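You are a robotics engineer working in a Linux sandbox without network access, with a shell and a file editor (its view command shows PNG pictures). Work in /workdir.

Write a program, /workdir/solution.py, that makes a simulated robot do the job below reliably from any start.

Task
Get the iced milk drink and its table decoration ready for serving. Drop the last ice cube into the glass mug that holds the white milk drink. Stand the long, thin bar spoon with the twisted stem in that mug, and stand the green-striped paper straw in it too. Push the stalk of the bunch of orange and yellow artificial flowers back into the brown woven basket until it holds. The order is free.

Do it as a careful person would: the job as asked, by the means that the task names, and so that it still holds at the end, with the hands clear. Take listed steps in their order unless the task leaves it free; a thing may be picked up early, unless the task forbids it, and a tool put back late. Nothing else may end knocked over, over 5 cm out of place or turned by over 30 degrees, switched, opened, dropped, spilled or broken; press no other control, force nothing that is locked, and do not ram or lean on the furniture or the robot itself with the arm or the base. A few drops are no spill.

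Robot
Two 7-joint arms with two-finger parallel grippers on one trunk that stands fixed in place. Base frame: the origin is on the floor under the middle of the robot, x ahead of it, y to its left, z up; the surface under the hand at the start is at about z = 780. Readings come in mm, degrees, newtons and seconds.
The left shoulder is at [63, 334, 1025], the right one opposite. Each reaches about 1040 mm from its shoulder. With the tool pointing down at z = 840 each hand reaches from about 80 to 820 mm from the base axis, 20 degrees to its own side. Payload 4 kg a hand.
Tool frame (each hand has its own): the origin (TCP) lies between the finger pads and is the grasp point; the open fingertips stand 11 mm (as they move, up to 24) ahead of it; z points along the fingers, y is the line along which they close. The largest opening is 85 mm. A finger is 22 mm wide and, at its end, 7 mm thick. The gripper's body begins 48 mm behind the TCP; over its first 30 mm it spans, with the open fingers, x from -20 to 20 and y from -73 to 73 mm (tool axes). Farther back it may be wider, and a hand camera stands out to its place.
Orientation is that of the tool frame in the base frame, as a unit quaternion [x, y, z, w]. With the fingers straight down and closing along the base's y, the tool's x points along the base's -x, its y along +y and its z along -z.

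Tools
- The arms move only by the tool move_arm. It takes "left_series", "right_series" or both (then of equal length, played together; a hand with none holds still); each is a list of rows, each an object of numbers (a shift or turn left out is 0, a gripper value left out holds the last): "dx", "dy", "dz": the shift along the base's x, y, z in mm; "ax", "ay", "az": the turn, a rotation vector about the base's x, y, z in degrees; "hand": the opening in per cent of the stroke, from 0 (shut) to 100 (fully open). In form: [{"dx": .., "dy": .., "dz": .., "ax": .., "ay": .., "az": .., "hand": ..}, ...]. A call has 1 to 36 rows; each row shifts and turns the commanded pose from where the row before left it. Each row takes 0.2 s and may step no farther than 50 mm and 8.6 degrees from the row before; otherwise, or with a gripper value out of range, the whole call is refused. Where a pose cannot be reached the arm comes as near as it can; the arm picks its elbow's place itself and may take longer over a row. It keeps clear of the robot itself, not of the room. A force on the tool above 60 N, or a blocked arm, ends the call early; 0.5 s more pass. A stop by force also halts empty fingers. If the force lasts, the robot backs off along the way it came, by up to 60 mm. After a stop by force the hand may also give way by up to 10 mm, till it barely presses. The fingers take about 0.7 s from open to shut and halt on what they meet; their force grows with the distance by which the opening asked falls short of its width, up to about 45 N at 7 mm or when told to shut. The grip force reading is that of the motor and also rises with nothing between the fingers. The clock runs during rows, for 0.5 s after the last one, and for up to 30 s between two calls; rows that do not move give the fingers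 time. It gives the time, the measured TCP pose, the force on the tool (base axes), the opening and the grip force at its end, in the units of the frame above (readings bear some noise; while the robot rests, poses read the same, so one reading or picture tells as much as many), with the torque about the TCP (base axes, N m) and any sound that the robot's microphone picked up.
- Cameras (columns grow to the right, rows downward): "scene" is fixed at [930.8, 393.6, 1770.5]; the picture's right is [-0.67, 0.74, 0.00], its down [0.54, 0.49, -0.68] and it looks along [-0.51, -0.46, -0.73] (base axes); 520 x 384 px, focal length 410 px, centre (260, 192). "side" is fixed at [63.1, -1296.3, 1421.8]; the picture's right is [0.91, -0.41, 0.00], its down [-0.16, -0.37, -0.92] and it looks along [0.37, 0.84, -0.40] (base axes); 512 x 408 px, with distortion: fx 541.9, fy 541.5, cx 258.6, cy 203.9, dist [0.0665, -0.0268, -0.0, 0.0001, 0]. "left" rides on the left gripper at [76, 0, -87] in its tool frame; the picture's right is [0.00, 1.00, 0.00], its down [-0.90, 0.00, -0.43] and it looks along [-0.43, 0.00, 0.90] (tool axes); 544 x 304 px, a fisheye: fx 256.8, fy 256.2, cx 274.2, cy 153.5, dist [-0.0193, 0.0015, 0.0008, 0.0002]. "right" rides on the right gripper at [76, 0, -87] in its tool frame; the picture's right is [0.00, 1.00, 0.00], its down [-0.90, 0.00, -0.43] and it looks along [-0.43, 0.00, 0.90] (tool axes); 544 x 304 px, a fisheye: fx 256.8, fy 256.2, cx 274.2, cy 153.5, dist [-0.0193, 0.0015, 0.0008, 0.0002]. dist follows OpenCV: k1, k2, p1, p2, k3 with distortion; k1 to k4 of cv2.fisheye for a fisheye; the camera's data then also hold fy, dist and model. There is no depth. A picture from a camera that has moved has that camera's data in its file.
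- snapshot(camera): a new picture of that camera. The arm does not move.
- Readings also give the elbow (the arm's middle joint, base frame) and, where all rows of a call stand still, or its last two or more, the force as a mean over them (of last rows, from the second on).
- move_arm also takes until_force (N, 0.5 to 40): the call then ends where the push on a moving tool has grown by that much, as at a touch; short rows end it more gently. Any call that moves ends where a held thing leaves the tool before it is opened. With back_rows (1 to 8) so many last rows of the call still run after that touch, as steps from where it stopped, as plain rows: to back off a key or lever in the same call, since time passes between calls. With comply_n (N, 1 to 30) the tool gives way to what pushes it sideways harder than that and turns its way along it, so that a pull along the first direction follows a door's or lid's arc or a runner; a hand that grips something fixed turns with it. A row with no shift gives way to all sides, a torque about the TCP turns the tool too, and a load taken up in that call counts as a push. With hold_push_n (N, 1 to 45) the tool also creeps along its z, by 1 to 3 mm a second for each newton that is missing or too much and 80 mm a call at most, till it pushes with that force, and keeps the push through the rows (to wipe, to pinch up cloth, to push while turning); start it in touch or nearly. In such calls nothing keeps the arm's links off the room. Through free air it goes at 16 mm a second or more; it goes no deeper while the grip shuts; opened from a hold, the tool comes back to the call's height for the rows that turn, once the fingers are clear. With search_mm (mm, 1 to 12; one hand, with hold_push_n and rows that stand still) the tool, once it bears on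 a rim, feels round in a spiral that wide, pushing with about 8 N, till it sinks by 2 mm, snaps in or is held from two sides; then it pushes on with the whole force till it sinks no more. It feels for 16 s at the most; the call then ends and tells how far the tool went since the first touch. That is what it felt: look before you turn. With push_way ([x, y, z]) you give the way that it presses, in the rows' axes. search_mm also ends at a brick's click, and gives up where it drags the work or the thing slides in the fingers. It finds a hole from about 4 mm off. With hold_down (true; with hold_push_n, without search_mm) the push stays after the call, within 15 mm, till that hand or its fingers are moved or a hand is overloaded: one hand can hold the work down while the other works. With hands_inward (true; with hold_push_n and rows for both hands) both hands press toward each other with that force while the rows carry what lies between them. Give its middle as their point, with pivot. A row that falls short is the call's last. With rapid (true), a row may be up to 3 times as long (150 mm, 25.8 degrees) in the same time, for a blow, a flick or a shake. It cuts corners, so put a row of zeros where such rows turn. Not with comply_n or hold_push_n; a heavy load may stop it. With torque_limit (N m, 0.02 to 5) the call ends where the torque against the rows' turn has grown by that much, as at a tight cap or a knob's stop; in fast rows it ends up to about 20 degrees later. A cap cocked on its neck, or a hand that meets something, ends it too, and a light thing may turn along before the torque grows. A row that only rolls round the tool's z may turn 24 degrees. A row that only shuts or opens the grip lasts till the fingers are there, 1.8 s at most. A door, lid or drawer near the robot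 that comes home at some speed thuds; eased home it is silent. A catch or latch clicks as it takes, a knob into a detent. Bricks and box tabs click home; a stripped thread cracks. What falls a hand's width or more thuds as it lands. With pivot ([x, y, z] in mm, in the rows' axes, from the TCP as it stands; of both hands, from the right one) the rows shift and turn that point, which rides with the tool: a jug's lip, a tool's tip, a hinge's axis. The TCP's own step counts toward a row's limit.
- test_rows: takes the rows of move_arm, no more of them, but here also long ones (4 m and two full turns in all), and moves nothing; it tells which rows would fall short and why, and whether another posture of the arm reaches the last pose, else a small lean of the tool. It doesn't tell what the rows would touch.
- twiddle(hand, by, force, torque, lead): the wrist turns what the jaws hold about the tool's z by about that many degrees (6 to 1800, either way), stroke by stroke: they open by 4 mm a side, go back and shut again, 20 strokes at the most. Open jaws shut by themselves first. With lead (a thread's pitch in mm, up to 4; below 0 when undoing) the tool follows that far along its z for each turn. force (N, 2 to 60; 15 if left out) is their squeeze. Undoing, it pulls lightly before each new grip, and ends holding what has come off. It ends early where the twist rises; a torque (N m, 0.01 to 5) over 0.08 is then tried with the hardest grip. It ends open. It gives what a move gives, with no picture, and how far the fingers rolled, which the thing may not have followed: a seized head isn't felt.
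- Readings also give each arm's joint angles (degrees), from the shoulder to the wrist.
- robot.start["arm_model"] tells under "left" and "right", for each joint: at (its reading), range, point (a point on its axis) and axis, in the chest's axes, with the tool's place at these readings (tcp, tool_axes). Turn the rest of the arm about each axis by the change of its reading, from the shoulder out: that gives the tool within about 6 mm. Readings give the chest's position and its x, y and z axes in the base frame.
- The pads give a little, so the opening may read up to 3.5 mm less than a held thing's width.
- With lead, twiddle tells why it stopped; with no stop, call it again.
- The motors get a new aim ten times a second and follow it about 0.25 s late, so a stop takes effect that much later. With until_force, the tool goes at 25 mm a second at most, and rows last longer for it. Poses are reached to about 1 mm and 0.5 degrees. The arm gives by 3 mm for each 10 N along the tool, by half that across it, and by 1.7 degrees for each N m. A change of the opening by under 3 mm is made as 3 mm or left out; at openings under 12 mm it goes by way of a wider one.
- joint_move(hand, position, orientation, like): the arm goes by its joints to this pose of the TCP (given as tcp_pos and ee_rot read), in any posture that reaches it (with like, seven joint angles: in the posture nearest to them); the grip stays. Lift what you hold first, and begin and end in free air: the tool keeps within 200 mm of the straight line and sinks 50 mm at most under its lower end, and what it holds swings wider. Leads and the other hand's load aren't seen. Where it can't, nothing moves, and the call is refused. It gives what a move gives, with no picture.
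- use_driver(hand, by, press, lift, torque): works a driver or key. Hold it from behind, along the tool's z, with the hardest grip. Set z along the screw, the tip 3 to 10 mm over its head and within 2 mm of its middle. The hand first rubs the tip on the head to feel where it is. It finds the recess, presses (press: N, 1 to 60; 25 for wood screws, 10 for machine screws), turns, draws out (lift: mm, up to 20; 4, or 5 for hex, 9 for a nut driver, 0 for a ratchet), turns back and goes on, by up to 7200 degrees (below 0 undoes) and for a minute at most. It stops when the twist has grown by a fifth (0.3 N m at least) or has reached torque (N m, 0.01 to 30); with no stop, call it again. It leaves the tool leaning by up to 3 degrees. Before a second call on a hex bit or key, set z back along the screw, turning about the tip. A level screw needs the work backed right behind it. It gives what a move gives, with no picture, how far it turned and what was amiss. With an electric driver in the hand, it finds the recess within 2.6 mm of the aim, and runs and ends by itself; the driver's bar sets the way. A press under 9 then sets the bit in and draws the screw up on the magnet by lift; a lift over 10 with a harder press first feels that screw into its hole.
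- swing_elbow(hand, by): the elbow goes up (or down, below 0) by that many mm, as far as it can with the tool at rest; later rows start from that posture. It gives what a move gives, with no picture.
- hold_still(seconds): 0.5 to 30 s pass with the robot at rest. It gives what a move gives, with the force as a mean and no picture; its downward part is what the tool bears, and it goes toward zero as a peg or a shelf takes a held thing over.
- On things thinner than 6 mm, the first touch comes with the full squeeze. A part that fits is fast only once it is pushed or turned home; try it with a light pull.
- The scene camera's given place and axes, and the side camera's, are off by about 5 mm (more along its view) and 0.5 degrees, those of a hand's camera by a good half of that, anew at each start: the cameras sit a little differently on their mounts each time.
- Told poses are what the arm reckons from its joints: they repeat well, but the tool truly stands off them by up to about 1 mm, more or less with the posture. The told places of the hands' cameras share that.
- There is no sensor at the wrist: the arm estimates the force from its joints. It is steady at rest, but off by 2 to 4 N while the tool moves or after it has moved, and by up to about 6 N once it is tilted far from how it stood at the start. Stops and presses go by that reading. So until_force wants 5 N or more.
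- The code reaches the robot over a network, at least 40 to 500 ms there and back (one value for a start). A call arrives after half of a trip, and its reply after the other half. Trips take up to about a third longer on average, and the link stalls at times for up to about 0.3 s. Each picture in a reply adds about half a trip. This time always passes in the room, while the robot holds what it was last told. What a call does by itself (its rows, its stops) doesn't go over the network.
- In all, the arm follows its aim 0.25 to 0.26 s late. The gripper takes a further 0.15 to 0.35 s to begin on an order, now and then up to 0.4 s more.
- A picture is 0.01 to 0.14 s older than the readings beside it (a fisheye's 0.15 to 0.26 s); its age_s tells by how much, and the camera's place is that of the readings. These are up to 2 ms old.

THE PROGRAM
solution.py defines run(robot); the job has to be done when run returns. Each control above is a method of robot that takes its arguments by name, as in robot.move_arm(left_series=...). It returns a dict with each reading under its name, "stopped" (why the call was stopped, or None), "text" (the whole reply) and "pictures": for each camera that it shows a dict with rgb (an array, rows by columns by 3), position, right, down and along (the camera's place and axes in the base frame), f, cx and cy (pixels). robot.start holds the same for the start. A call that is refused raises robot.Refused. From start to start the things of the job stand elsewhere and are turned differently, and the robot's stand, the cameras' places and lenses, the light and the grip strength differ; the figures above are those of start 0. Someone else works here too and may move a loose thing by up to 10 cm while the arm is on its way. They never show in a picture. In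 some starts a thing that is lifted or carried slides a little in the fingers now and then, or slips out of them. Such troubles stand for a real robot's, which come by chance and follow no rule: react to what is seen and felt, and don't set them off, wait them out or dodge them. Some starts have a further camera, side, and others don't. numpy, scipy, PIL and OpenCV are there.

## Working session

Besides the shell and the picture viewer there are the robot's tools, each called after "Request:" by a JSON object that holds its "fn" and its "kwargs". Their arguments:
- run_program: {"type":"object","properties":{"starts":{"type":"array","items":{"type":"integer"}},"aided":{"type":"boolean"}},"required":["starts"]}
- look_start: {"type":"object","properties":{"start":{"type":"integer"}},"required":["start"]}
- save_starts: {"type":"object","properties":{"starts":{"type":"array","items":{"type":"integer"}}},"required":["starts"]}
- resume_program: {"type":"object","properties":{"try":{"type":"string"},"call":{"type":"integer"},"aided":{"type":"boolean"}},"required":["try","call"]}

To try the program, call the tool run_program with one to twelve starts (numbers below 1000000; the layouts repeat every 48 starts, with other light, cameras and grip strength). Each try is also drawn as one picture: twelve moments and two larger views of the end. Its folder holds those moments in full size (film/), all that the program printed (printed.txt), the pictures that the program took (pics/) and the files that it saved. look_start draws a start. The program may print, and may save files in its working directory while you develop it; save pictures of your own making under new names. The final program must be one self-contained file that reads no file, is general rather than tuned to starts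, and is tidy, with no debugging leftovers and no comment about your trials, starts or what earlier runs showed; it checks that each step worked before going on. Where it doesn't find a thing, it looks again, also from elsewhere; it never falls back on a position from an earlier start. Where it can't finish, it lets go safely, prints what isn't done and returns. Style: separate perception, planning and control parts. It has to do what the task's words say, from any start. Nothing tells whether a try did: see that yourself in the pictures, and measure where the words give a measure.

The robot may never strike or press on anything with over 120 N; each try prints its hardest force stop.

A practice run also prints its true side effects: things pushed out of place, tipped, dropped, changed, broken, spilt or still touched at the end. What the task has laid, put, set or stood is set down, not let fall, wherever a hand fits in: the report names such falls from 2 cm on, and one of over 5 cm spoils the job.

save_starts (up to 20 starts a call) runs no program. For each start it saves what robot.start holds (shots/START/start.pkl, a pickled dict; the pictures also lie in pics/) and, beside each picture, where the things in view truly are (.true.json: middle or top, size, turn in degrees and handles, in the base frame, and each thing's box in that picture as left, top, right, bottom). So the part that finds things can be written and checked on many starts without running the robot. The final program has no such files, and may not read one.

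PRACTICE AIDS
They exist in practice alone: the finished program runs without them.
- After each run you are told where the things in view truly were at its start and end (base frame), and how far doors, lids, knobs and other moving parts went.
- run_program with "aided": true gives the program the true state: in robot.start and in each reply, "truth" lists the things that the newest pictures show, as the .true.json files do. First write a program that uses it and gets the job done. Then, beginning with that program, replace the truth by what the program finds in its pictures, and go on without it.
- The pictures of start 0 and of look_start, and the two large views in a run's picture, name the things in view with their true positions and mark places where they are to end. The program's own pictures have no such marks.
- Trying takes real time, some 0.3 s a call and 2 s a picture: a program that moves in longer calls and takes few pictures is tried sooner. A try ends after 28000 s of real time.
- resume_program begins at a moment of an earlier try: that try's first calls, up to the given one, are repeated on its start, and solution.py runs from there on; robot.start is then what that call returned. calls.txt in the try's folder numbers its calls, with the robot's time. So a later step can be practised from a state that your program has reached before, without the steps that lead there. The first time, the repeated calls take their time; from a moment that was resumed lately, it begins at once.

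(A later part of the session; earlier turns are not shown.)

```bash
cd /workdir; wc -l src/*.py dev/*.py; cat src/a_head.py; cat src/b_see.py; cat src/b_z.py
```

```text
   134 src/a_head.py
    41 src/b_see.py
     5 src/b_z.py
   242 src/c_plan.py
   144 src/c_task.py
   116 src/d_control.py
   260 src/e_job.py
    76 dev/base0.py
    39 dev/cam.py
    74 dev/devtools.py
    24 dev/e1.py
    23 dev/e10.py
    29 dev/e11.py
    12 dev/e12.py
    28 dev/e13.py
    25 dev/e14.py
    20 dev/e15.py
    27 dev/e16.py
    40 dev/e17.py
    16 dev/e18.py
    13 dev/e19.py
    26 dev/e2.py
    27 dev/e20.py
    14 dev/e3.py
    20 dev/e4.py
    26 dev/e5.py
    24 dev/e6.py
    30 dev/e7.py
    33 dev/e8.py
    20 dev/e9.py
    25 dev/fl.py
    27 dev/hull.py
    22 dev/hull2.py
    35 dev/kin.py
    13 dev/lay.py
     6 dev/load.py
    36 dev/mock.py
    14 dev/mont.py
    13 dev/showlog.py
    14 dev/summ.py
    16 dev/t1.py
    29 dev/t10.py
    25 dev/t2.py
    14 dev/t3.py
    18 dev/t4.py
     8 dev/t5.py
    12 dev/t6.py
    13 dev/t7.py
     7 dev/t8.py
     8 dev/t9.py
    13 dev/tr.py
    19 dev/why.py
  1995 total
"""Serve the iced milk drink: ice cube, straw and bar spoon into the mug, flowers into the basket.

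Lengths are in mm, angles in degrees, forces in N; places are in the robot's base frame.
The file has four parts: geometry, perception, planning and control, followed by the job itself.
"""
import itertools
import math
from dataclasses import dataclass, field

import cv2
import numpy as np
from scipy import ndimage, optimize
from scipy.spatial.transform import Rotation

TABLE = 780.0
UP = np.array([0.0, 0.0, 1.0])
NOTHING = np.zeros((0, 4))
HANDS = ("left", "right")
CAMERA_AT = np.array([76.0, 0.0, -87.0])
CAMERA_PITCH = 25.5

ICE_SIDE, ICE_HEIGHT = 25.0, 22.0
BOWL_RADIUS, BOWL_RIM, BOWL_FLOOR = 69.0, TABLE + 36, TABLE + 5
MUG_RADIUS, MUG_RIM, MUG_FLOOR = 43.0, TABLE + 132, TABLE + 11
MILK_RADIUS, MILK_LEVEL = 37.0, TABLE + 65
BASKET_RIM, FOAM_LEVEL = TABLE + 93, TABLE + 62
STICK_LENGTH = {"straw": 197.0, "spoon": 290.0}
STALK_RADIUS, STALK_LENGTH = 4.25, 50.0


class Trouble(Exception):
    """A step did not work out; the message says what was seen or felt."""


class Unreachable(Trouble):
    """An arm cannot get to any of the poses offered to it."""


def other_hand(hand):
    return HANDS[1 - HANDS.index(hand)]


# ======================================================================================
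# Geometry
# ======================================================================================

def unit(v):
    v = np.asarray(v, float)
    return v / np.linalg.norm(v, axis=-1, keepdims=True)


def norm(v):
    return np.linalg.norm(v, axis=-1)


def heading(azimuth, rise=0.0):
    """Unit vector with this compass direction and this angle above the horizontal."""
    a, e = math.radians(azimuth), math.radians(rise)
    return np.array([math.cos(a) * math.cos(e), math.sin(a) * math.cos(e), math.sin(e)])


def azimuth_of(v):
    return math.degrees(math.atan2(v[1], v[0]))


def angle_between(a, b):
    return math.degrees(math.acos(np.clip(unit(a) @ unit(b), -1, 1)))


def at_height(p, z):
    return np.array([p[0], p[1], z])


def turn(axis, degrees):
    return Rotation.from_rotvec(unit(axis) * degrees, degrees=True).as_matrix()


def swing(a, b):
    """The least rotation that takes direction a to direction b."""
    return Rotation.align_vectors([b], [a])[0].as_matrix()


def frame(z, x):
    """Rotation matrix with this z axis, and its x axis as near to x as it can be."""
    z, x = unit(z), np.asarray(x, float)
    x = unit(x - z * (x @ z))
    return np.column_stack([x, np.cross(z, x), z])


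@dataclass
class Pose:
    p: np.ndarray
    R: np.ndarray = field(default_factory=lambda: np.eye(3))

    @staticmethod
    def placing(local, point, R):
        """The pose with orientation R that puts a point given in tool axes at a place in the room."""
        return Pose(np.asarray(point, float) - R @ np.asarray(local, float), R)

    @staticmethod
    def looking(eye, target, top):
        """The pose that puts the hand camera at eye, aimed at target, the picture's top toward top."""
        return Pose.placing(CAMERA_AT, eye, frame(target - eye, top) @ turn([0, 1, 0], CAMERA_PITCH))

    def to_room(self, local):
        return np.asarray(local, float) @ self.R.T + self.p

    def to_tool(self, point):
        return (np.asarray(point, float) - self.p) @ self.R

    def __mul__(self, local):
        return Pose(self.to_room(local.p), self.R @ local.R)

    def inverse(self):
        return Pose(-self.p @ self.R, self.R.T)

    @property
    def z(self):
        return self.R[:, 2]

    def shifted(self, by):
        return Pose(self.p + by, self.R)

    def turned(self, R, about):
        return Pose(about + R @ (self.p - about), R @ self.R)

    def steps_to(self, goal, shift, angle):
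        """Evenly spaced poses after this one up to goal, no farther apart than shift and angle."""
        vector = Rotation.from_matrix(goal.R @ self.R.T).as_rotvec()
        count = max(1, math.ceil(norm(goal.p - self.p) / shift), math.ceil(math.degrees(norm(vector)) / angle))
        return [Pose(self.p + (goal.p - self.p) * t, Rotation.from_rotvec(vector * t).as_matrix() @ self.R)
                for t in np.arange(1, count + 1) / count]


# ======================================================================================
# Perception
# ======================================================================================

class View:
    """One picture of a hand camera, and the geometry that goes with it."""

    def __init__(self, picture, tool, opening, mount):
        self.rgb, self.tool, self.opening = picture["rgb"], tool, opening
        self.focal = np.array([picture["f"], picture.get("fy", picture["f"])])
        self.centre = np.array([picture["cx"], picture["cy"]])
        self.lens = np.array(picture["dist"][:4], float)
        self.told = Pose(np.array(picture["position"], float), frame(picture["along"], picture["right"]))
        self.eye = self.mounted(mount)

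    def mounted(self, mount):
        """The camera's pose, given its error on the mount as a shift and a rotation vector."""
        return self.told * Pose(mount[:3], Rotation.from_rotvec(mount[3:], degrees=True).as_matrix())

    def bent(self, angle):
        return 1 + angle ** 2 * np.polyval(self.lens[::-1], angle ** 2)

    def project(self, points):
        local = self.eye.to_tool(points)
        radius = np.hypot(local[..., 0], local[..., 1]) + 1e-9
        angle = np.arctan2(radius, local[..., 2])
        return local[..., :2] * (angle * self.bent(angle) / radius)[..., None] * self.focal + self.centre

    def bearing(self, pixels):
        """Directions of the pixels in the camera's own axes."""
        flat = (np.asarray(pixels, float) - self.centre) / self.focal
        angle = radius = norm(flat) + 1e-9
        for _ in range(5):
            angle = radius / self.bent(angle)
        return np.concatenate([flat * (np.sin(angle) / radius)[..., None], np.cos(angle)[..., None]], -1)

    def on_level(self, pixels, z):
        rays = self.bearing(pixels) @ self.eye.R.T
        return self.eye.p + rays * (z - self.eye.p[2]) / rays[..., 2:]


BLOOMS = np.array([[17.3, -9.3, 139.5, 11], [-42, 38, 126, 11], [-52, -9, 109, 9], [-20, -36, 111, 8], [43, -13, 117, 9], [12, 10, 121, 15],
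                   [66, -20, 103, 19], [84, 24, 84, 16], [22, 69, 87, 18], [-18, 56, 105, 20], [-60, 24, 110, 19]], float)
CROWN = BLOOMS[0, :3]
```

```bash
cd /workdir; cat src/c_plan.py; cat src/c_task.py
```

```text
# ======================================================================================
# Planning
# ======================================================================================

class Arm:
    """Kinematics of one arm; every method takes many postures at once."""

    def __init__(self, model, chest, chest_axes):
        self.at = np.radians(model["at"])
        self.low, self.high = np.array(model["range"]).T
        self.points = np.array(model["point"] + [model["tcp"]]) @ chest_axes + chest
        self.axes = unit(np.array(model["axis"]) @ chest_axes)
        self.tool = (np.array(model["tool_axes"]) @ chest_axes).T
        self.skews = [np.cross(np.eye(3), axis) for axis in self.axes]
        self.shoulder = self.points[1]

    def chain(self, q):
        """Places of the joints and the TCP, the joints' axes, and the tool's orientation."""
        q = np.radians(np.atleast_2d(q)) - self.at
        sines, versines = np.sin(q)[..., None, None], 1 - np.cos(q)[..., None, None]
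        rotation, points, axes = np.eye(3), [np.tile(self.points[0], (len(q), 1))], []
        for j, skew in enumerate(self.skews):
            rotation = rotation @ (np.eye(3) + sines[:, j] * skew + versines[:, j] * (skew @ skew))
            axes.append(rotation @ self.axes[j])
            points.append(points[-1] + rotation @ (self.points[j + 1] - self.points[j]))
        return np.stack(points, 1), np.stack(axes, 1), rotation @ self.tool

    def pose(self, q):
        points, _, tool = self.chain(q)
        return Pose(points[0, -1], tool[0])

    def solve(self, p, R, q, rounds, margin):
        """Least joint motion from each posture to its pose, and whether the pose was reached."""
        for i in range(rounds + 1):
            points, axes, tool = self.chain(q)
            twist = Rotation.from_matrix(R @ tool.transpose(0, 2, 1)).as_rotvec()
            miss = np.hstack([(p - points[:, -1]) / 300, twist])
            if i == rounds:
                return q, norm(miss) < 0.004
            jacobian_t = np.concatenate([np.cross(axes, points[:, -1:] - points[:, :-1]) / 300, axes], 2)
            damping = (1e-4 + 0.05 * norm(miss) ** 2)[:, None, None] * np.eye(6)
            step = jacobian_t @ np.linalg.solve(jacobian_t.transpose(0, 2, 1) @ jacobian_t + damping, miss[..., None])
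            q = np.clip(q + np.degrees(step[..., 0]), self.low + margin, self.high - margin)

    def slack(self, q):
        """Distance to the nearest joint limit, or to a straight elbow."""
        return np.minimum(np.minimum(q - self.low, self.high - q).min(-1), np.abs(q[..., 3]) - 8)


def hand_balls(opening):
    """Balls (x, y, z, radius in tool axes) that cover the hand, its camera and the wrist."""
    side = opening / 2
    pairs = [(0, side + 3, 11, 12), (0, side + 6, -10, 14), (0, side + 12, -32, 22), (0, side / 3 + 41, -64, 23),
             (58, 28, -160, 24)]
    singles = [(0, 0, -80, 40), (0, 0, -120, 44), (0, 0, -165, 48), (0, 0, -215, 48), (0, 0, -265, 48),
               (84, 0, -100, 23), (55, 0, -118, 16), (-42, 0, -105, 27)]
    return np.array(pairs + [(x, -y, z, r) for x, y, z, r in pairs] + singles, float)


def rod_balls(a, b, radius):
    """Balls along the line from a to b."""
    count = max(2, math.ceil(norm(np.subtract(b, a)) / max(radius, 15)) + 1)
    return np.column_stack([np.linspace(a, b, count), np.full(count, radius)])


@dataclass
class Room:
    """What one arm has to keep clear of, and what it carries. Only a cruising arm keeps clear of its target."""
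    other_arm: np.ndarray
    things: np.ndarray
    target: np.ndarray
    load: np.ndarray
    opening: float


class Planner:
    """Chooses postures and finds ways between them."""

    CRUISE = TABLE + 160
    UNSEEN = TABLE + 80
    STAND = TABLE - 35
    CEILING = TABLE + 680
    FARTHEST = 1060.0
    LINK_RADIUS = 55.0
    POST_RADIUS = 35.0
    WEIGHTS = np.array([1.0, 1.0, 0.7, 0.7, 0.6, 0.6, 0.5])

    def __init__(self, start):
        chest, axes = np.array(start["chest position"]), np.array(start["chest axes"])
        self.arms = {hand: Arm(start["arm_model"][hand], chest, axes) for hand in HANDS}
        self.random = np.random.default_rng(0)

    def balls(self, hand, q, opening=85.0, load=NOTHING):
        """Centres and radii of the balls of the links, the hand and the load, and how many are of the links."""
        points, _, tool = self.arms[hand].chain(q)
        shoulder, elbow, wrist = points[:, 1:2], points[:, 3:4], points[:, 5:6]
        links = np.concatenate([shoulder + (elbow - shoulder) * np.linspace(0, 1, 7)[:, None],
                                elbow + (wrist - elbow) * np.linspace(0.2, 1, 5)[:, None]], 1)
        local = np.vstack([hand_balls(opening), load])
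        carried = local[:, :3] @ tool.transpose(0, 2, 1) + points[:, -1:]
        radii = np.concatenate([np.full(links.shape[1], self.LINK_RADIUS), local[:, 3]])
        return np.concatenate([links, carried], 1), radii, links.shape[1]

    def column(self, hand):
        shoulder = self.arms[hand].shoulder
        return rod_balls(at_height(shoulder, self.STAND), shoulder, self.LINK_RADIUS)

    def whole_arm(self, hand, q, opening=85.0, load=NOTHING):
        centres, radii, _ = self.balls(hand, q, opening, load)
        return np.vstack([np.column_stack([centres[0], radii]), self.column(hand)])

    def gap(self, hand, q, room, cruising):
        """Least free space of each posture; only a cruising hand has to stay above all that stands on the table."""
        centres, radii, links = self.balls(hand, q, room.opening, room.load)
        lowest, over_table = centres[..., 2] - radii, centres[..., 0] + radii > 200
        floor = np.full(len(radii), self.CRUISE if cruising else self.UNSEEN)
        if not cruising:
            floor[links:] = np.where(np.vstack([hand_balls(0), room.load])[:, 2] > -200, -np.inf, self.UNSEEN - 20)

        def apart(part, balls):
            if not len(balls):
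                return np.full(len(centres), np.inf)
            offsets = centres[:, part, None] - balls[..., :3]
            return (norm(offsets) - radii[part, None] - balls[..., 3]).min((1, 2))

        upper_arm = np.concatenate([centres[:, None, :6], np.full((len(centres), 1, 6, 1), self.LINK_RADIUS)], -1)
        return np.min([(lowest - np.where(over_table, floor, self.STAND + 20)).min(1),
                       self.CEILING - centres[:, links, 2],
                       (self.FARTHEST - centres[..., 0] - radii).min(1) + (0 if cruising else 100),
                       (norm(centres[..., :2]) - radii - self.POST_RADIUS).min(1) - 25,
                       apart(slice(None), room.other_arm) - (30 if cruising else 5),
                       (apart(slice(None), np.vstack([room.things, room.target])) if cruising
                        else apart(slice(len(radii) - len(room.load)), room.things) / 2),
                       apart(slice(links - 2, None), self.column(hand)) - 20,
                       apart(slice(links, None), upper_arm) - 15], 0)

    def follow(self, hand, q, paths, room):
        """Least joint slack and least free space when each posture is led along its list of poses by rows."""
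        arm, length = self.arms[hand], max(map(len, paths))
        slack, gap = arm.slack(q), np.full(len(q), np.inf)
        for i in range(length):
            poses = [path[min(i, len(path) - 1)] for path in paths]
            q, reached = arm.solve(np.array([s.p for s in poses]), np.array([s.R for s in poses]), q, 4, 0)
            slack = np.where(reached, np.minimum(slack, arm.slack(q)), -1)
            gap = np.minimum(gap, self.gap(hand, q, room, False))
        return q, slack, gap

    def choose(self, hand, q_now, options, room, tries=600):
        """Ranks (option, posture) pairs. An option is (cost, poses): the arm cruises to the first pose and goes
        through the others by rows."""
        arm = self.arms[hand]
        each = max(6, tries // len(options))
        index = np.repeat(np.arange(len(options)), each)
        seeds = self.random.uniform(arm.low + 15, arm.high - 15, (len(index), 7))
        seeds[::each] = q_now
        seeds[1::each] = q_now + self.random.normal(0, 25, (len(options), 7))
        first = [poses[0] for _, poses in options]
        q, reached = arm.solve(np.array([s.p for s in first])[index], np.array([s.R for s in first])[index],
                               seeds, 30, 4)
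        q, index = q[reached], index[reached]
        if len(q):
            clear = self.gap(hand, q, room, True) > 0
            q, index = q[clear], index[clear]
        if not len(q):
            return []
        paths = {i: self.rows_of(options[i][1]) for i in set(index)}
        _, slack, gap = self.follow(hand, q, [paths[i] for i in index], room)
        elbow = arm.chain(q)[0][:, 3, 2]
        cost = (np.array([options[i][0] for i in index]) + 0.25 * norm((q - q_now) * self.WEIGHTS)
                + 4 * np.maximum(0, 18 - slack) + 3 * np.maximum(0, 25 - gap) + 0.1 * np.maximum(0, 1200 - elbow))
        return [(index[k], q[k], cost[k]) for k in np.argsort(cost) if slack[k] > 2 and gap[k] > 0]

    @staticmethod
    def rows_of(poses):
        return poses[:1] + [step for a, b in zip(poses, poses[1:]) for step in a.steps_to(b, 30, 8)]

    def route(self, hand, start, goal, room):
        """Postures between which the joints can turn evenly without touching anything, or None."""
        arm = self.arms[hand]
        least = min(0.0, self.gap(hand, start, room, True)[0] - 1)

        def free(a, b):
            count = int(np.abs(b - a).max() / 3) + 2
            return self.gap(hand, np.linspace(a, b, count), room, True).min() >= least

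        if free(start, goal):
            return [start, goal]
        trees = [[start], [goal]]
        parents = [[None], [None]]

        def grow(side, target):
            near = int(np.argmin(norm((np.array(trees[side]) - target) * self.WEIGHTS)))
            way = target - trees[side][near]
            new = trees[side][near] + way * min(1, 40 / max(norm(way), 1e-6))
            if not free(trees[side][near], new):
                return None
            trees[side].append(new)
            parents[side].append(near)
            return new

        def branch(side):
            nodes, i = [], len(trees[side]) - 1
            while i is not None:
                nodes.append(trees[side][i])
                i = parents[side][i]
            return nodes

        for i in range(400):
            target = start + (goal - start) * self.random.random() + self.random.normal(0, 20 + i / 5, 7)
            new = grow(i % 2, np.clip(target, arm.low + 5, arm.high - 5))
            met = new
            while met is not None:
                met = grow(1 - i % 2, new)
                if met is not None and np.allclose(met, new):
                    return self.shortened(branch(0)[::-1] + branch(1)[1:], free)
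        return None

    @staticmethod
    def shortened(path, free):
        short, i = [path[0]], 0
        while i < len(path) - 1:
            i = next(j for j in range(len(path) - 1, i, -1) if j == i + 1 or free(path[i], path[j]))
            short.append(path[i])
        return short

    def hops(self, hand, path):
        """Cuts a route into pieces over which the tool stays near its straight line."""
        arm, cut = self.arms[hand], []

        def split(a, b):
            track = arm.chain(np.linspace(a, b, 9))[0][:, -1]
            if np.abs(b - a).max() > 60 or norm(track - np.linspace(track[0], track[-1], 9)).max() > 35:
                split(a, (a + b) / 2)
                split((a + b) / 2, b)
            else:
                cut.append(b)

        for a, b in zip(path, path[1:]):
            split(a, b)
        return cut


ICE_OPENING, ICE_DEPTH = 45.0, 14.0
STICK_OPENING, STICK_DEPTH, STICK_LEAN = 28.0, 21.3, 22.0
STICK_HOLD = {"straw": 168.0, "spoon": 212.0}
STALK_OPENING, STALK_DEPTH, STALK_HOLD, STALK_SLANT, STALK_LEAN = 22.0, 19.0, 39.0, 15.0, 10.0
CROWN_OPENING, CROWN_DEPTH = 56.0, 18.0


def side_of(hand):
    return 1 if hand == "left" else -1


def shape_of(name, pose):
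    """Balls that cover a thing."""
    if name == "mug":
        balls = np.array([[0, 0, -35, 57], [0, 0, -95, 57]], float)
    elif name == "basket":
        balls = np.array([[*(heading(azimuth) * 25), 32] for azimuth in range(0, 360, 45)], float)
    elif name == "bunch":
        balls = np.vstack([BLOOMS, [0, 0, 100, 35]])
    elif name in STICK_LENGTH:
        balls = rod_balls([0, 0, 0], [0, 0, STICK_LENGTH[name]], 8)
    else:
        balls = np.array([[0, 0, 0, 15]], float)
    return np.column_stack([pose.to_room(balls[:, :3]), balls[:, 3]])


def rest_poses(hand):
    side = side_of(hand)
    return [(0, [Pose(np.array([330, 500 * side, TABLE + 370]), frame(-UP, heading(azimuth)))])
            for azimuth in range(0, 360, 90)]


def survey_poses(hand):
    """Poses from which one hand's camera sees its half of the table, each turned another way."""
    side = side_of(hand)
    spots = [(430, 380, 450, 75), (760, 260, 450, 0), (430, 160, 450, -75), (450, 290, 310, 180)]
    eyes = [(np.array([x, y * side, TABLE + height]), heading(top * side)) for x, y, height, top in spots]
    return [Pose.looking(eye, eye - UP, top) for eye, top in eyes]


def watch_poses(target, azimuths, rises, distance, rolls=(0, 180)):
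    """Options that aim a hand's camera at the target; the first of the rises is the best."""
    return [(abs(rise - rises[0]), [Pose.looking(target + heading(azimuth, rise) * distance, target,
                                                 turn(heading(azimuth, rise), roll) @ heading(azimuth, rise + 90))])
            for azimuth in azimuths for rise in rises for roll in rolls]


def ice_grasps(ice, bowl):
    """Options (hover, near, grip, lifted) that take the cube by two faces, clear of the bowl's wall."""
    options = []
    for quarter in range(4):
        azimuth = azimuth_of(ice.R[:, 0]) + 90 * quarter
        cramped = 0 if bowl is None else abs((ice.p - bowl.p) @ heading(azimuth + 90))
        for tilt in (0, 12, 24, 34):
            for top in (1, -1):
                R = frame(heading(azimuth, tilt - 90), top * heading(azimuth))
                grip = Pose.placing([0, 0, ICE_DEPTH], ice.p + UP * (3 + tilt / 12), R)
                hover = grip.shifted(-grip.z * 60 + UP * 135)
                options.append((tilt + 8 * cramped, [hover, grip.shifted(-grip.z * 60), grip, grip.shifted(UP * 175)]))
    return options


def ice_drops(mug, held):
    """Options (hover, release) that hold the cube a little below the mug's rim."""
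    return [(2 * tilt, [Pose.placing(held.p, mug.p + UP * height, frame(heading(azimuth, tilt - 90), heading(azimuth)))
                        for height in (85, -25)])
            for azimuth in range(0, 360, 30) for tilt in (0, 8, -8)]


def stick_grasps(name, stick):
    """Options (hover, near, grip, lifted) that pinch a lying stick near its upper end."""
    options = []
    for end in [stick] + ([reversed_stick(name, stick)] if name == "straw" else []):
        spot = end.to_room([0, 0, STICK_HOLD[name]])
        for top, tilt, roll in itertools.product((1, -1), (0, 10, -10), (0, 5, -5)):
            R = frame(-UP, top * end.z) @ turn([0, 1, 0], tilt) @ turn([1, 0, 0], roll)
            grip = Pose.placing([0, 0, STICK_DEPTH], spot + UP * (abs(tilt) / 6 + abs(roll) / 12), R)
            options.append((35 * (1 - top) + 12 * abs(tilt) + 10 * abs(roll),
                            [grip.shifted(UP * 195), grip.shifted(UP * 55), grip, grip.shifted(UP * 205)]))
    return options


def reversed_stick(name, stick):
    return Pose(stick.to_room([0, 0, STICK_LENGTH[name]]), stick.R * [1, -1, -1])


def stick_entry(mug, held, azimuth, neighbour):
    """Poses (hover, in the mouth, on the bottom, back, away) that stand a held stick in the mug, leaning to azimuth.
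    It passes above a neighbour that already stands there, on the side of that one's foot."""
    ahead, aside = heading(azimuth), heading(azimuth + 90)
    aside = aside * (0 if neighbour is None else -14 * np.sign(neighbour.z @ aside))
    R = frame(heading(azimuth, 90 - STICK_LEAN), ahead) @ frame(held.z, UP).T
    feet = [mug.p + aside / 2 - ahead * 5 + UP * 45, mug.p + aside - ahead * 14 - UP * 45,
            at_height(mug.p + aside - ahead * 22, MUG_FLOOR + 1)]
    poses = [Pose.placing(held.p, foot, R) for foot in feet]
    return poses + [poses[-1].shifted(-poses[-1].z * 70 + UP * 15), poses[-1].shifted(-poses[-1].z * 70 + UP * 90)]


def stick_entries(mug, held, shoulder, neighbour):
    """Options that let a first stick lean well to one side of the arm, and a second one across the first."""
    best = azimuth_of(mug.p - shoulder) + 55
    options = []
    for azimuth in range(-180, 180, 12):
        if neighbour is None:
            cost = angle_between(heading(azimuth), heading(best))
        else:
            cost = 2 * abs(angle_between(heading(azimuth), at_height(neighbour.z, 0)) - 85)
        if cost < 100:
            options.append((cost, stick_entry(mug, held, azimuth, neighbour)))
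    return options


def stalk_grasps(bunch):
    """Options (hover, near, grip, lifted) that take the stalk crosswise, with the camera toward the blooms."""
    options = []
    for around in range(-180, 180, 10):
        out = bunch.R @ heading(around)
        R = frame(-turn(np.cross(out, bunch.z), STALK_SLANT) @ out, bunch.z)
        grip = Pose.placing([0, 0, STALK_DEPTH], bunch.to_room([0, 0, STALK_HOLD]), R)
        near = grip.shifted(-50 * unit(0.5 * bunch.z - 0.86 * out))
        if grip.z[2] < -0.5:
            options.append((abs(around + 60) / 3, [near.shifted(UP * 160), near, grip, grip.shifted(UP * 200)]))
    return options


def stalk_entry(hole, held, azimuth, ahead, height, lean=STALK_LEAN):
    """The pose that holds the stalk, leaning to azimuth, with its tip so far ahead of and above the hole."""
    R = frame(heading(azimuth, 90 - lean), heading(azimuth)) @ frame(held.z, UP).T
    return Pose.placing(held.p, hole + heading(azimuth) * ahead + UP * height, R)


def crown_grasps(bunch):
    """Options (hover, near, pinch) that take the topmost berry ball of a bunch that stands up."""
    options = []
    for azimuth, pitch, roll in itertools.product(range(-180, 180, 12), (88, 70, 55, 45, 36), (0, 20, -20)):
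        R = frame(heading(azimuth, -pitch), heading(azimuth, 90 - pitch)) @ turn(UP, roll)
        pinch = Pose.placing([0, 0, CROWN_DEPTH], bunch.to_room(CROWN), R)
        awkward = abs((azimuth_of(R[:, 1] @ bunch.R) + 35) % 180 - 90)
        if roll == 0 or pitch < 60:
            options.append(((88 - pitch) / 2 + max(0, awkward - 25) + abs(roll),
                            [pinch.shifted(-pinch.z * 90 + UP * 25), pinch.shifted(-pinch.z * 50), pinch]))
    return options
```

```bash
cd /workdir; cat src/d_control.py; cat src/e_job.py; cat dev/devtools.py; cat dev/b.sh
```

```text
# ======================================================================================
# Control
# ======================================================================================

class Robot:
    """Moves the arms, keeps the latest readings and knows what each hand carries."""

    STROKE = 85.0

    def __init__(self, robot):
        self.robot = robot
        self.reading = robot.start
        self.planner = Planner(robot.start)
        self.aim = {hand: self.pose(hand) for hand in HANDS}
        self.load = {hand: NOTHING for hand in HANDS}
        self.mount = {hand: np.zeros(6) for hand in HANDS}

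    def pose(self, hand):
        rotation = Rotation.from_quat(self.reading[hand + "_ee_rot"]).as_matrix()
        return Pose(np.array(self.reading[hand + "_tcp_pos"]), rotation)

    def joints(self, hand):
        return np.array(self.reading[hand + "_joint angles"])

    def width(self, hand):
        return self.reading[hand + "_width"]

    def squeeze(self, hand):
        return self.reading[hand + "_grip_force"]

    def heard(self, sound):
        return any(line.startswith("heard") and sound in line for line in self.reading["text"].splitlines())

    def view(self, hand, tag=""):
        self.reading = self.robot.hold_still(seconds=0.5)
        reply = self.robot.snapshot(camera=hand)
        view = View(reply["pictures"][hand], self.pose(hand), self.width(hand), self.mount[hand])
        record(self, view, reply, hand, tag)  # DEV
        return view

    def room(self, hand, things, target):
        other = other_hand(hand)
        arm = self.planner.whole_arm(other, self.joints(other), self.width(other), self.load[other])
        return Room(arm, things, target, self.load[hand], self.width(hand))

    def take(self, hand, reply):
        """Keeps the readings of a call that moved a hand; gives the reason if it was stopped."""
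        self.reading = reply
        if reply["stopped"]:
            self.aim[hand] = self.pose(hand)
            if "left the tool" in reply["stopped"]:
                raise Trouble(f"a thing slipped out of the {hand} hand")
        return reply["stopped"]

    def send(self, hand, rows, **options):
        reply = self.robot.move_arm(**{hand + "_series": rows}, **options)
        trace("rows", hand, len(rows), options, reply)  # DEV
        return self.take(hand, reply)

    def feel(self, hand, *goals, step=30.0, **options):
        """Leads the tool through the poses by rows; gives the reason if it was stopped."""
        poses = [self.aim[hand]]
        for goal in goals:
            poses += poses[-1].steps_to(goal, step, min(8.0, step / 3))
        rows = []
        for a, b in zip(poses, poses[1:]):
            values = np.concatenate([b.p - a.p, Rotation.from_matrix(b.R @ a.R.T).as_rotvec(degrees=True)])
            rows.append(dict(zip(("dx", "dy", "dz", "ax", "ay", "az"), map(float, values))))
        for first in range(0, len(rows), 36):
            stopped = self.send(hand, rows[first:first + 36], **options)
            if stopped:
                return stopped
        self.aim[hand] = poses[-1]
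        return None

    def move(self, hand, *goals, **options):
        """Leads the tool through the poses by rows, where nothing should be in its way."""
        stopped = self.feel(hand, *goals, **options)
        if stopped:
            raise Trouble(f"the {hand} hand did not get through: {stopped}")

    def grip(self, hand, opening):
        self.send(hand, [{"hand": float(np.clip(100 * opening / self.STROKE, 0, 100))}])
        return self.width(hand)

    def hop(self, hand, q):
        """Goes to a nearby posture by the joints, or by rows where that is refused; tells whether it got there."""
        goal = self.planner.arms[hand].pose(q)
        try:
            reply = self.robot.joint_move(hand=hand, position=goal.p.tolist(), like=q.tolist(),
                                          orientation=Rotation.from_matrix(goal.R).as_quat().tolist())
        except self.robot.Refused:
            trace("refused")  # DEV
            self.feel(hand, goal)
        else:
            trace("hop", hand, "", "", reply)  # DEV
            self.aim[hand] = goal
            self.take(hand, reply)
        return np.abs(self.joints(hand) - q).max() < 20 and norm(self.pose(hand).p - goal.p) < 10

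    def travel(self, hand, options, things, target=NOTHING):
        """Cruises to the first pose of the best option that can be reached, and gives that option's poses."""
        for attempt in range(4):
            room = self.room(hand, things, target)
            ranked = self.planner.choose(hand, self.joints(hand), options, room, 600 * (attempt + 1))
            trace("ranked", hand, len(options), [(int(i), round(c)) for i, _, c in ranked[:4]])  # DEV
            for index, posture, _ in ranked[:5]:
                path = self.planner.route(hand, self.joints(hand), posture, room)
                if path is None:
                    continue
                if all(self.hop(hand, q) for q in self.planner.hops(hand, path)):
                    return options[index][1]
                break
        raise Unreachable(f"the {hand} arm finds no way to where it is needed")


# ======================================================================================
# The job
# ======================================================================================

class Job:
    """Carries out the four steps, checks each, and tries again where one fails."""

    ATTEMPTS = 5

    def __init__(self, robot):
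        self.bot = Robot(robot)
        self.places = {}
        self.taken_at = {}
        self.steps = {"ice": self.serve_ice, "bunch": self.plant_bunch,
                      "straw": lambda: self.stand_stick("straw"), "spoon": lambda: self.stand_stick("spoon")}

    def run(self):
        for hand in HANDS:
            self.bot.grip(hand, 85)
            self.rest(hand)
        for hand in HANDS:
            self.survey(hand)
        for name, step in self.steps.items():
            for _ in range(self.ATTEMPTS):
                try:
                    step()
                    break
                except Trouble as trouble:
                    print(f"{name}: {trouble}")
                    self.recover()
            else:
                print("Not done:", name)

    def obstacles(self, *but):
        shapes = [shape_of(name, pose) for name, pose in self.places.items() if name not in but + ("bowl",)]
        return np.vstack([NOTHING] + shapes)

    def travel(self, hand, options, target=None):
        """Takes the hand to the first pose of the best option; the later poses may come close to the target."""
        shape = shape_of(target, self.places[target]) if target else NOTHING
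        return self.bot.travel(hand, options, self.obstacles(target), shape)

    def rest(self, hand):
        self.travel(hand, rest_poses(hand))

    def survey(self, hand):
        views = []
        for pose in survey_poses(hand):
            self.travel(hand, [(0, [pose])])
            views.append(self.bot.view(hand, "survey"))
        self.rest(hand)
        for name in ("mug", "basket", "bunch", "ice", "bowl", "straw", "spoon"):
            seen = find(name, views, None)
            if seen is not None:
                self.places[name] = seen

    def whereabouts(self, name):
        for hand in ("right", "left"):
            if name not in self.places:
                self.survey(hand)
        if name not in self.places:
            raise Trouble(f"the {name} is nowhere to be seen")
        return self.places[name]

    def look(self, hand, name, tag=""):
        """Looks for a thing where it was; gives how it has moved since."""
        before = self.places.pop(name)
        seen = find(name, [self.bot.view(hand, tag + " " + name)], before)
        if seen is None:
            raise Trouble(f"the {name} is no longer where it was")
        self.places[name] = seen
        return seen * before.inverse()

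    def close_in(self, hand, name, options_for, opening):
        """Leads the open hand to the near pose of an option, following the thing, and gives the poses beyond."""
        bot = self.bot
        bot.grip(hand, opening)
        for _ in range(4):
            poses = self.travel(hand, options_for(self.whereabouts(name)), name)
            for stage in (0, 1):
                bot.move(hand, poses[stage], step=25)
                change = self.look(hand, name, ("hover", "near")[stage])
                if norm((change * poses[2]).p - poses[2].p) > 20 or angle_between(change.R[:, 0], [1, 0, 0]) > 12:
                    bot.move(hand, poses[0])
                    break
                poses = [change * pose for pose in poses]
            else:
                return poses[1:]
        raise Trouble(f"the {name} does not stay in one place")

    def pick(self, hand, name, options_for, opening, closing, widths):
        """Takes a thing and lifts it; gives its pose in the hand."""
        bot = self.bot
        near, grip, lifted = self.close_in(hand, name, options_for, opening)
        bot.move(hand, near)
        bot.move(hand, grip, step=5, until_force=12)
        bot.view(hand, "at " + name)  # DEV
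        width = bot.grip(hand, closing)
        if not widths[0] < width < widths[1]:
            bot.grip(hand, opening)
            bot.move(hand, near)
            raise Trouble(f"the fingers shut to {width:.1f} mm, which is not the {name}")
        held = grip.inverse() * self.places.pop(name)
        if name == "straw" and abs(held.p[0]) < STICK_LENGTH[name] / 2:
            held = reversed_stick(name, held)
        self.taken_at[hand] = grip, opening
        bot.load[hand] = shape_of(name, held)
        bot.view(hand, "shut " + name)  # DEV
        bot.move(hand, lifted, step=12)
        bot.view(hand, "up " + name)  # DEV
        return held

    def let_go(self, hand, opening):
        self.bot.load[hand] = NOTHING
        self.taken_at.pop(hand, None)
        self.bot.grip(hand, opening)

    def recover(self):
        bot = self.bot
        for hand in HANDS:
            bot.view(hand, "recover")  # DEV
            self.let_go(hand, max(bot.width(hand), 30))
            bot.feel(hand, bot.aim[hand].shifted(UP * max(0, TABLE + 260 - bot.aim[hand].p[2])))
        for hand in HANDS:
            bot.grip(hand, 85)
            self.rest(hand)

    def serve_ice(self):
        bot, hand = self.bot, "right"
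        held = self.pick(hand, "ice", lambda ice: ice_grasps(ice, self.places.get("bowl")), ICE_OPENING, 0, (18, 38))
        for _ in range(4):
            hover, release = self.travel(hand, ice_drops(self.whereabouts("mug"), held), "mug")
            change = self.look(hand, "mug", "hover")
            if norm((change * release).p - release.p) < 20:
                break
        bot.move(hand, change * hover)
        bot.move(hand, change * release, step=5, until_force=8)
        bot.view(hand, "release ice")  # DEV
        self.let_go(hand, bot.width(hand) + 9)
        bot.move(hand, (change * hover).shifted(UP * 40))
        bot.view(hand, "check ice")

    def plant_bunch(self):
        bot, holder, helper = self.bot, "left", "right"
        self.rest(helper)
        bot.grip(holder, 85)
        bunch = self.whereabouts("bunch")
        for side in (125, -125):
            target = bunch.to_room([0, 0, 60])
            azimuths = [azimuth_of(bunch.z) + side + extra for extra in (0, 15, -15)]
            self.travel(holder, watch_poses(target, azimuths, (58, 66), 290, range(0, 360, 90)))
            self.look(holder, "bunch", "side")
        held = self.pick(holder, "bunch", stalk_grasps, STALK_OPENING, 0, (5, 12))

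        bot.grip(helper, CROWN_OPENING)
        hole = self.whereabouts("basket").p
        self.travel(helper, watch_poses(hole, range(0, 360, 45), (85, 70), 260))
        self.look(helper, "basket", "above")
        self.rest(helper)
        hole = self.places["basket"].p
        toward = azimuth_of(hole - bot.planner.arms[holder].shoulder)
        options = [(4 * abs(extra + 20), [stalk_entry(hole, held, toward + extra, ahead, height)
                                     for ahead, height in ((-20, 125), (0, 40), (3, -10))])
                   for extra in range(-40, 41, 5)]
        poses = self.travel(holder, options, "basket")
        azimuth = azimuth_of((poses[0] * held).z)
        bot.view(holder, "hover hole")
        bot.move(holder, poses[1], step=15)
        bot.view(holder, "slit 40")
        held = true_held(bot, held)  # DEV
        hole = true_hole(bot)  # DEV

        def entry(ahead, height, lean=STALK_LEAN):
            return stalk_entry(hole, held, azimuth, ahead, height, lean)

        bot.move(holder, entry(8, 15), step=8)
        bot.view(holder, "slit 15")
        for aside in (0, 2.5, -2.5, 5, -5):
            hole = true_hole(bot) + heading(azimuth + 90) * aside  # DEV
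            bot.move(holder, entry(-3.5, 6), step=6)
            bot.move(holder, entry(-3.5, -4), step=2)
            bot.move(holder, entry(3.5, -4), step=1)
            bot.move(holder, entry(2.5, -9), step=2)
            bot.view(holder, "entered")
            short = bot.pose(holder).p[2] - entry(2.5, -9).p[2]
            if short > 1.5: print("short", round(short, 1), bot.reading["left_wrist_force"])  # DEV
            if short < 3.5:
                break
            bot.move(holder, entry(2.5, 8), step=4)
        else:
            raise Trouble("the stalk does not find the hole")

        bot.move(holder, entry(2.5, -5.5, 4), step=3)
        self.places["bunch"] = bot.pose(holder) * held
        bot.load[holder] = NOTHING
        near, pinch = self.close_in(helper, "bunch", crown_grasps, CROWN_OPENING)
        bot.move(helper, near)
        bot.move(helper, pinch, step=5, until_force=10)
        bot.view(helper, "at crown")  # DEV
        width = bot.grip(helper, 0)
        bot.view(helper, "shut crown")  # DEV
        if width < 12:
            raise Trouble("the fingers missed the berry ball")
        self.let_go(holder, STALK_OPENING)
        bot.view(holder, "opened")  # DEV
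        bot.move(holder, bot.aim[holder].shifted(-bot.aim[holder].z * 140), step=15)
        bot.view(holder, "backed")
        bunch = self.places["bunch"]
        upright = pinch.turned(swing(bunch.z, UP), bunch.p)
        bot.move(helper, upright, step=5)
        bot.feel(helper, upright.shifted(-UP * 45), step=5, until_force=8)
        slid = upright.p[2] - bot.pose(helper).p[2]
        for k in range(6):
            stopped = bot.feel(helper, bot.aim[helper].shifted(-UP * 10), step=3)
            if stopped or bot.heard("snap") or bot.reading[helper + "_wrist_force"][2] > 48:
                break
        print("crown", width, "tilt", round(angle_between(pinch.z, -UP)), "slid", round(slid), round(upright.p[2] - bot.pose(helper).p[2]), k, bot.heard("snap"), bot.reading[helper + "_wrist_force"][2])  # DEV
        bot.feel(helper, bot.pose(helper).shifted(UP * 1), step=10)
        bot.view(holder, "pressed")
        bot.grip(helper, width + 12)
        bot.move(helper, bot.aim[helper].shifted(-bot.aim[helper].z * 60), step=10)
        bot.move(helper, bot.aim[helper].shifted(UP * 80))
        bot.view(holder, "check bunch")
        bot.view(helper, "check bunch")
        self.places["bunch"] = bunch.turned(swing(bunch.z, UP), bunch.p).shifted(-UP * 32)
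        bot.move(holder, bot.aim[holder].shifted(UP * 130))
        self.rest(holder)

    def stand_stick(self, name):
        bot, hand, watcher = self.bot, "right", "left"
        closing, widths = (4.1, (4.4, 8)) if name == "straw" else (0, (2, 9))
        held = self.pick(hand, name, lambda stick: stick_grasps(name, stick), STICK_OPENING, closing, widths)
        mug = self.whereabouts("mug")
        neighbour = self.places["straw"] if name == "spoon" else None
        poses = self.travel(hand, stick_entries(mug, held, bot.planner.arms[hand].shoulder, neighbour), "mug")
        azimuth = azimuth_of((poses[0] * held).z)
        bot.grip(watcher, 85)
        azimuths = [azimuth + side * off for side in (1, -1) for off in (60, 75, 90, 105)]
        self.travel(watcher, watch_poses(mug.p + UP * 60, azimuths, (35, 45, 25), 330))
        self.look(watcher, "mug", "watch " + name)
        held = true_stick(bot, name, held)  # DEV
        hover, mouth, bottom, back, away = stick_entry(self.places["mug"], held, azimuth, neighbour)
        bot.move(hand, hover, step=15)
        bot.move(hand, mouth, step=5, until_force=6)
        bot.view(watcher, "mouth " + name)
        bot.feel(hand, bottom, step=5, until_force=5)
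        self.places[name] = bot.aim[hand] * held
        bot.view(watcher, "bottom " + name)
        self.let_go(hand, 20)
        bot.move(hand, back, away, step=15)
        bot.view(watcher, "check " + name)
        bot.view(hand, "check " + name)
        self.rest(watcher)


def run(robot):
    try:  # DEV
        Job(robot).run()
    finally:  # DEV
        save_log()  # DEV
import pickle, time, os
LOG=[]; TRACE=open('trace.txt','w') if not os.getcwd().endswith('workdir') else open('/dev/null','w')
def trace(*a):
    if a and isinstance(a[-1],dict) and 'clock' in a[-1]:
        r=a[-1]; h=a[1]
        extra=[l for l in r['text'].split('\n') if not l.startswith(('left_','right_','chest','clock','left joints','right joints'))]
        print(f"[{r['clock']:.1f}]",*[x for x in a[:-1] if x not in ('',{})],'p',r[h+'_tcp_pos'],'q',[round(x) for x in r[h+'_joint angles']],'F',r[h+'_wrist_force'],'w',r[h+'_width'],r[h+'_grip_force'],*extra,file=TRACE)
    else: print('   ',*a,file=TRACE)
    TRACE.flush()
def truth(r):
    T={}
    for x in r.get('truth',[]):
        if 'centre' in x: T[x['name']]=x
        else: T[x['name']+'_top']=x
    return T
def record(bot,view,reply,hand,tag):
    view.truth=truth(reply); bot.last=view; trace('view',len(LOG),hand,tag)
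    LOG.append(dict(tag=tag,hand=hand,picture=reply['pictures'][hand],tool=(view.tool.p,view.tool.R),opening=view.opening,truth=view.truth,mount=bot.mount[hand].copy(),
       reading={k:v for k,v in bot.reading.items() if k not in ('text','truth','pictures')}))
def save_log(): pickle.dump(LOG,open('log.pkl','wb'))
def variant():
    n=int(open('/workdir/tmp/variant').read()); open('/workdir/tmp/variant','w').write(str(n+1)); return n
NAMES={'ice':'ice cube','mug':'glass mug_top','basket':'woven flower basket','bunch':'artificial flower bunch','straw':'paper straw','spoon':'bar spoon','bowl':'glass ice bowl'}
FC=np.array([11.2,10.8,75.])
def flower_near(t,guess):
    """pose of the bunch that agrees with centre, yaw, tilt, nearest to the guess"""
    def pose(x): return Rotation.from_rotvec(x).as_matrix()@guess.R
    def res(x):
        R=pose(x); ax=R@turn(UP,102.5)[:,0]
        return np.r_[(azimuth_of(ax)-t['yaw']+180)%360-180,angle_between(R[:,2],UP)-t['tilt'],np.degrees(x)*.2]
    R=pose(optimize.least_squares(res,np.zeros(3)+1e-4).x)
    return Pose(np.array(t['centre'])-R@FC,R)
def flower_rest(t):
    c=np.array(t['centre']); best=None
    for up in np.arange(-180,180,1.):
        a=heading(0,90-t['tilt']); u0=unit(UP-a*(UP@a)); u=turn(a,-up)@u0; F=np.column_stack([u,np.cross(a,u),a])
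        x=turn(a,102.5)@u; y=np.cross(a,x); ext=(133*abs(x[2])+173*abs(y[2])+150*a[2])/2
        e=abs(784+(F@FC)[2]-c[2])+0.3*abs(ext-(t['foot_top_z'][1]-c[2]))+(0 if -70<up<15 else .7)
        if best is None or e<best[0]: best=(e,up,turn(UP,t['yaw']-azimuth_of(x))@F)
    return Pose(c-best[2]@FC,best[2])
def true_pose(name,T,near=None):
    t=T.get(NAMES[name])
    if t is None: return None
    if name=='mug': return Pose(at_height(t['top'],MUG_RIM))
    c=np.array(t['centre'],float)
    if name=='basket': return Pose(at_height(c,FOAM_LEVEL))
    if name=='bowl': return Pose(at_height(c,BOWL_RIM))
    if name=='ice':
        y=t['yaw']
        if near is not None: y0=azimuth_of(near.R[:,0]); y=y0+(y-y0+45)%90-45
        return Pose(c,turn(UP,y))
    if name=='bunch':
        if c[2]>875 and near is not None: return flower_near(t,near)
        return flower_rest(t)
    d=-heading(t['yaw'])
    if name=='straw' and near is not None and d@near.z<0: d=-d
    return Pose(at_height(c,783)-d*STICK_LENGTH[name]/2,frame(d,UP))
def true_find(name,views,near):
    for v in views[::-1]:
        p=true_pose(name,v.truth,near)
        if p is not None: return p
    if name=='mug' and near is not None: print('mug not in truth'); return near
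def true_hole(bot): return true_pose('basket',bot.last.truth).p if NAMES['basket'] in bot.last.truth else bot.lasthole
def true_held(bot,held):
    P=bot.pose('left'); t=bot.last.truth.get(NAMES['bunch'])
    new=P.inverse()*flower_near(t,P*held)
    if norm(new.p-held.p)>2.5: print('held bunch',(new.p-held.p).round(1),round(angle_between(new.z,held.z),1))
    return Pose(new.p*[1,0,1],frame(new.z*[1,0,1],new.R[:,0]))
def true_stick(bot,name,held):
    P=bot.pose('right'); t=bot.last.truth[NAMES[name]]; L=STICK_LENGTH[name]; W=P*held
    z=heading(azimuth_of(W.z),t['tilt'] if name=='spoon' else 90-angle_between(W.z,UP)); new=P.inverse()*Pose(np.array(t['centre'])-z*L/2,frame(z,W.R[:,0]))
    d=(np.array(t['centre'])-W.to_room([0,0,L/2]))@P.R
    if norm(d)>3.5: print('held',name,d.round(0),t['tilt'],t['yaw'])
    return Pose(new.p*[1,0,1],frame(new.z*[1,0,1],new.R[:,0])) if name=='spoon' else held
#!/bin/bash
# dev/b.sh aided | dev | final
cd /workdir
case $1 in
 aided) (cat src/*.py dev/devtools.py; echo; echo "find=true_find") > solution.py;;
 dev) cat src/*.py dev/devtools.py > solution.py;;
esac
```

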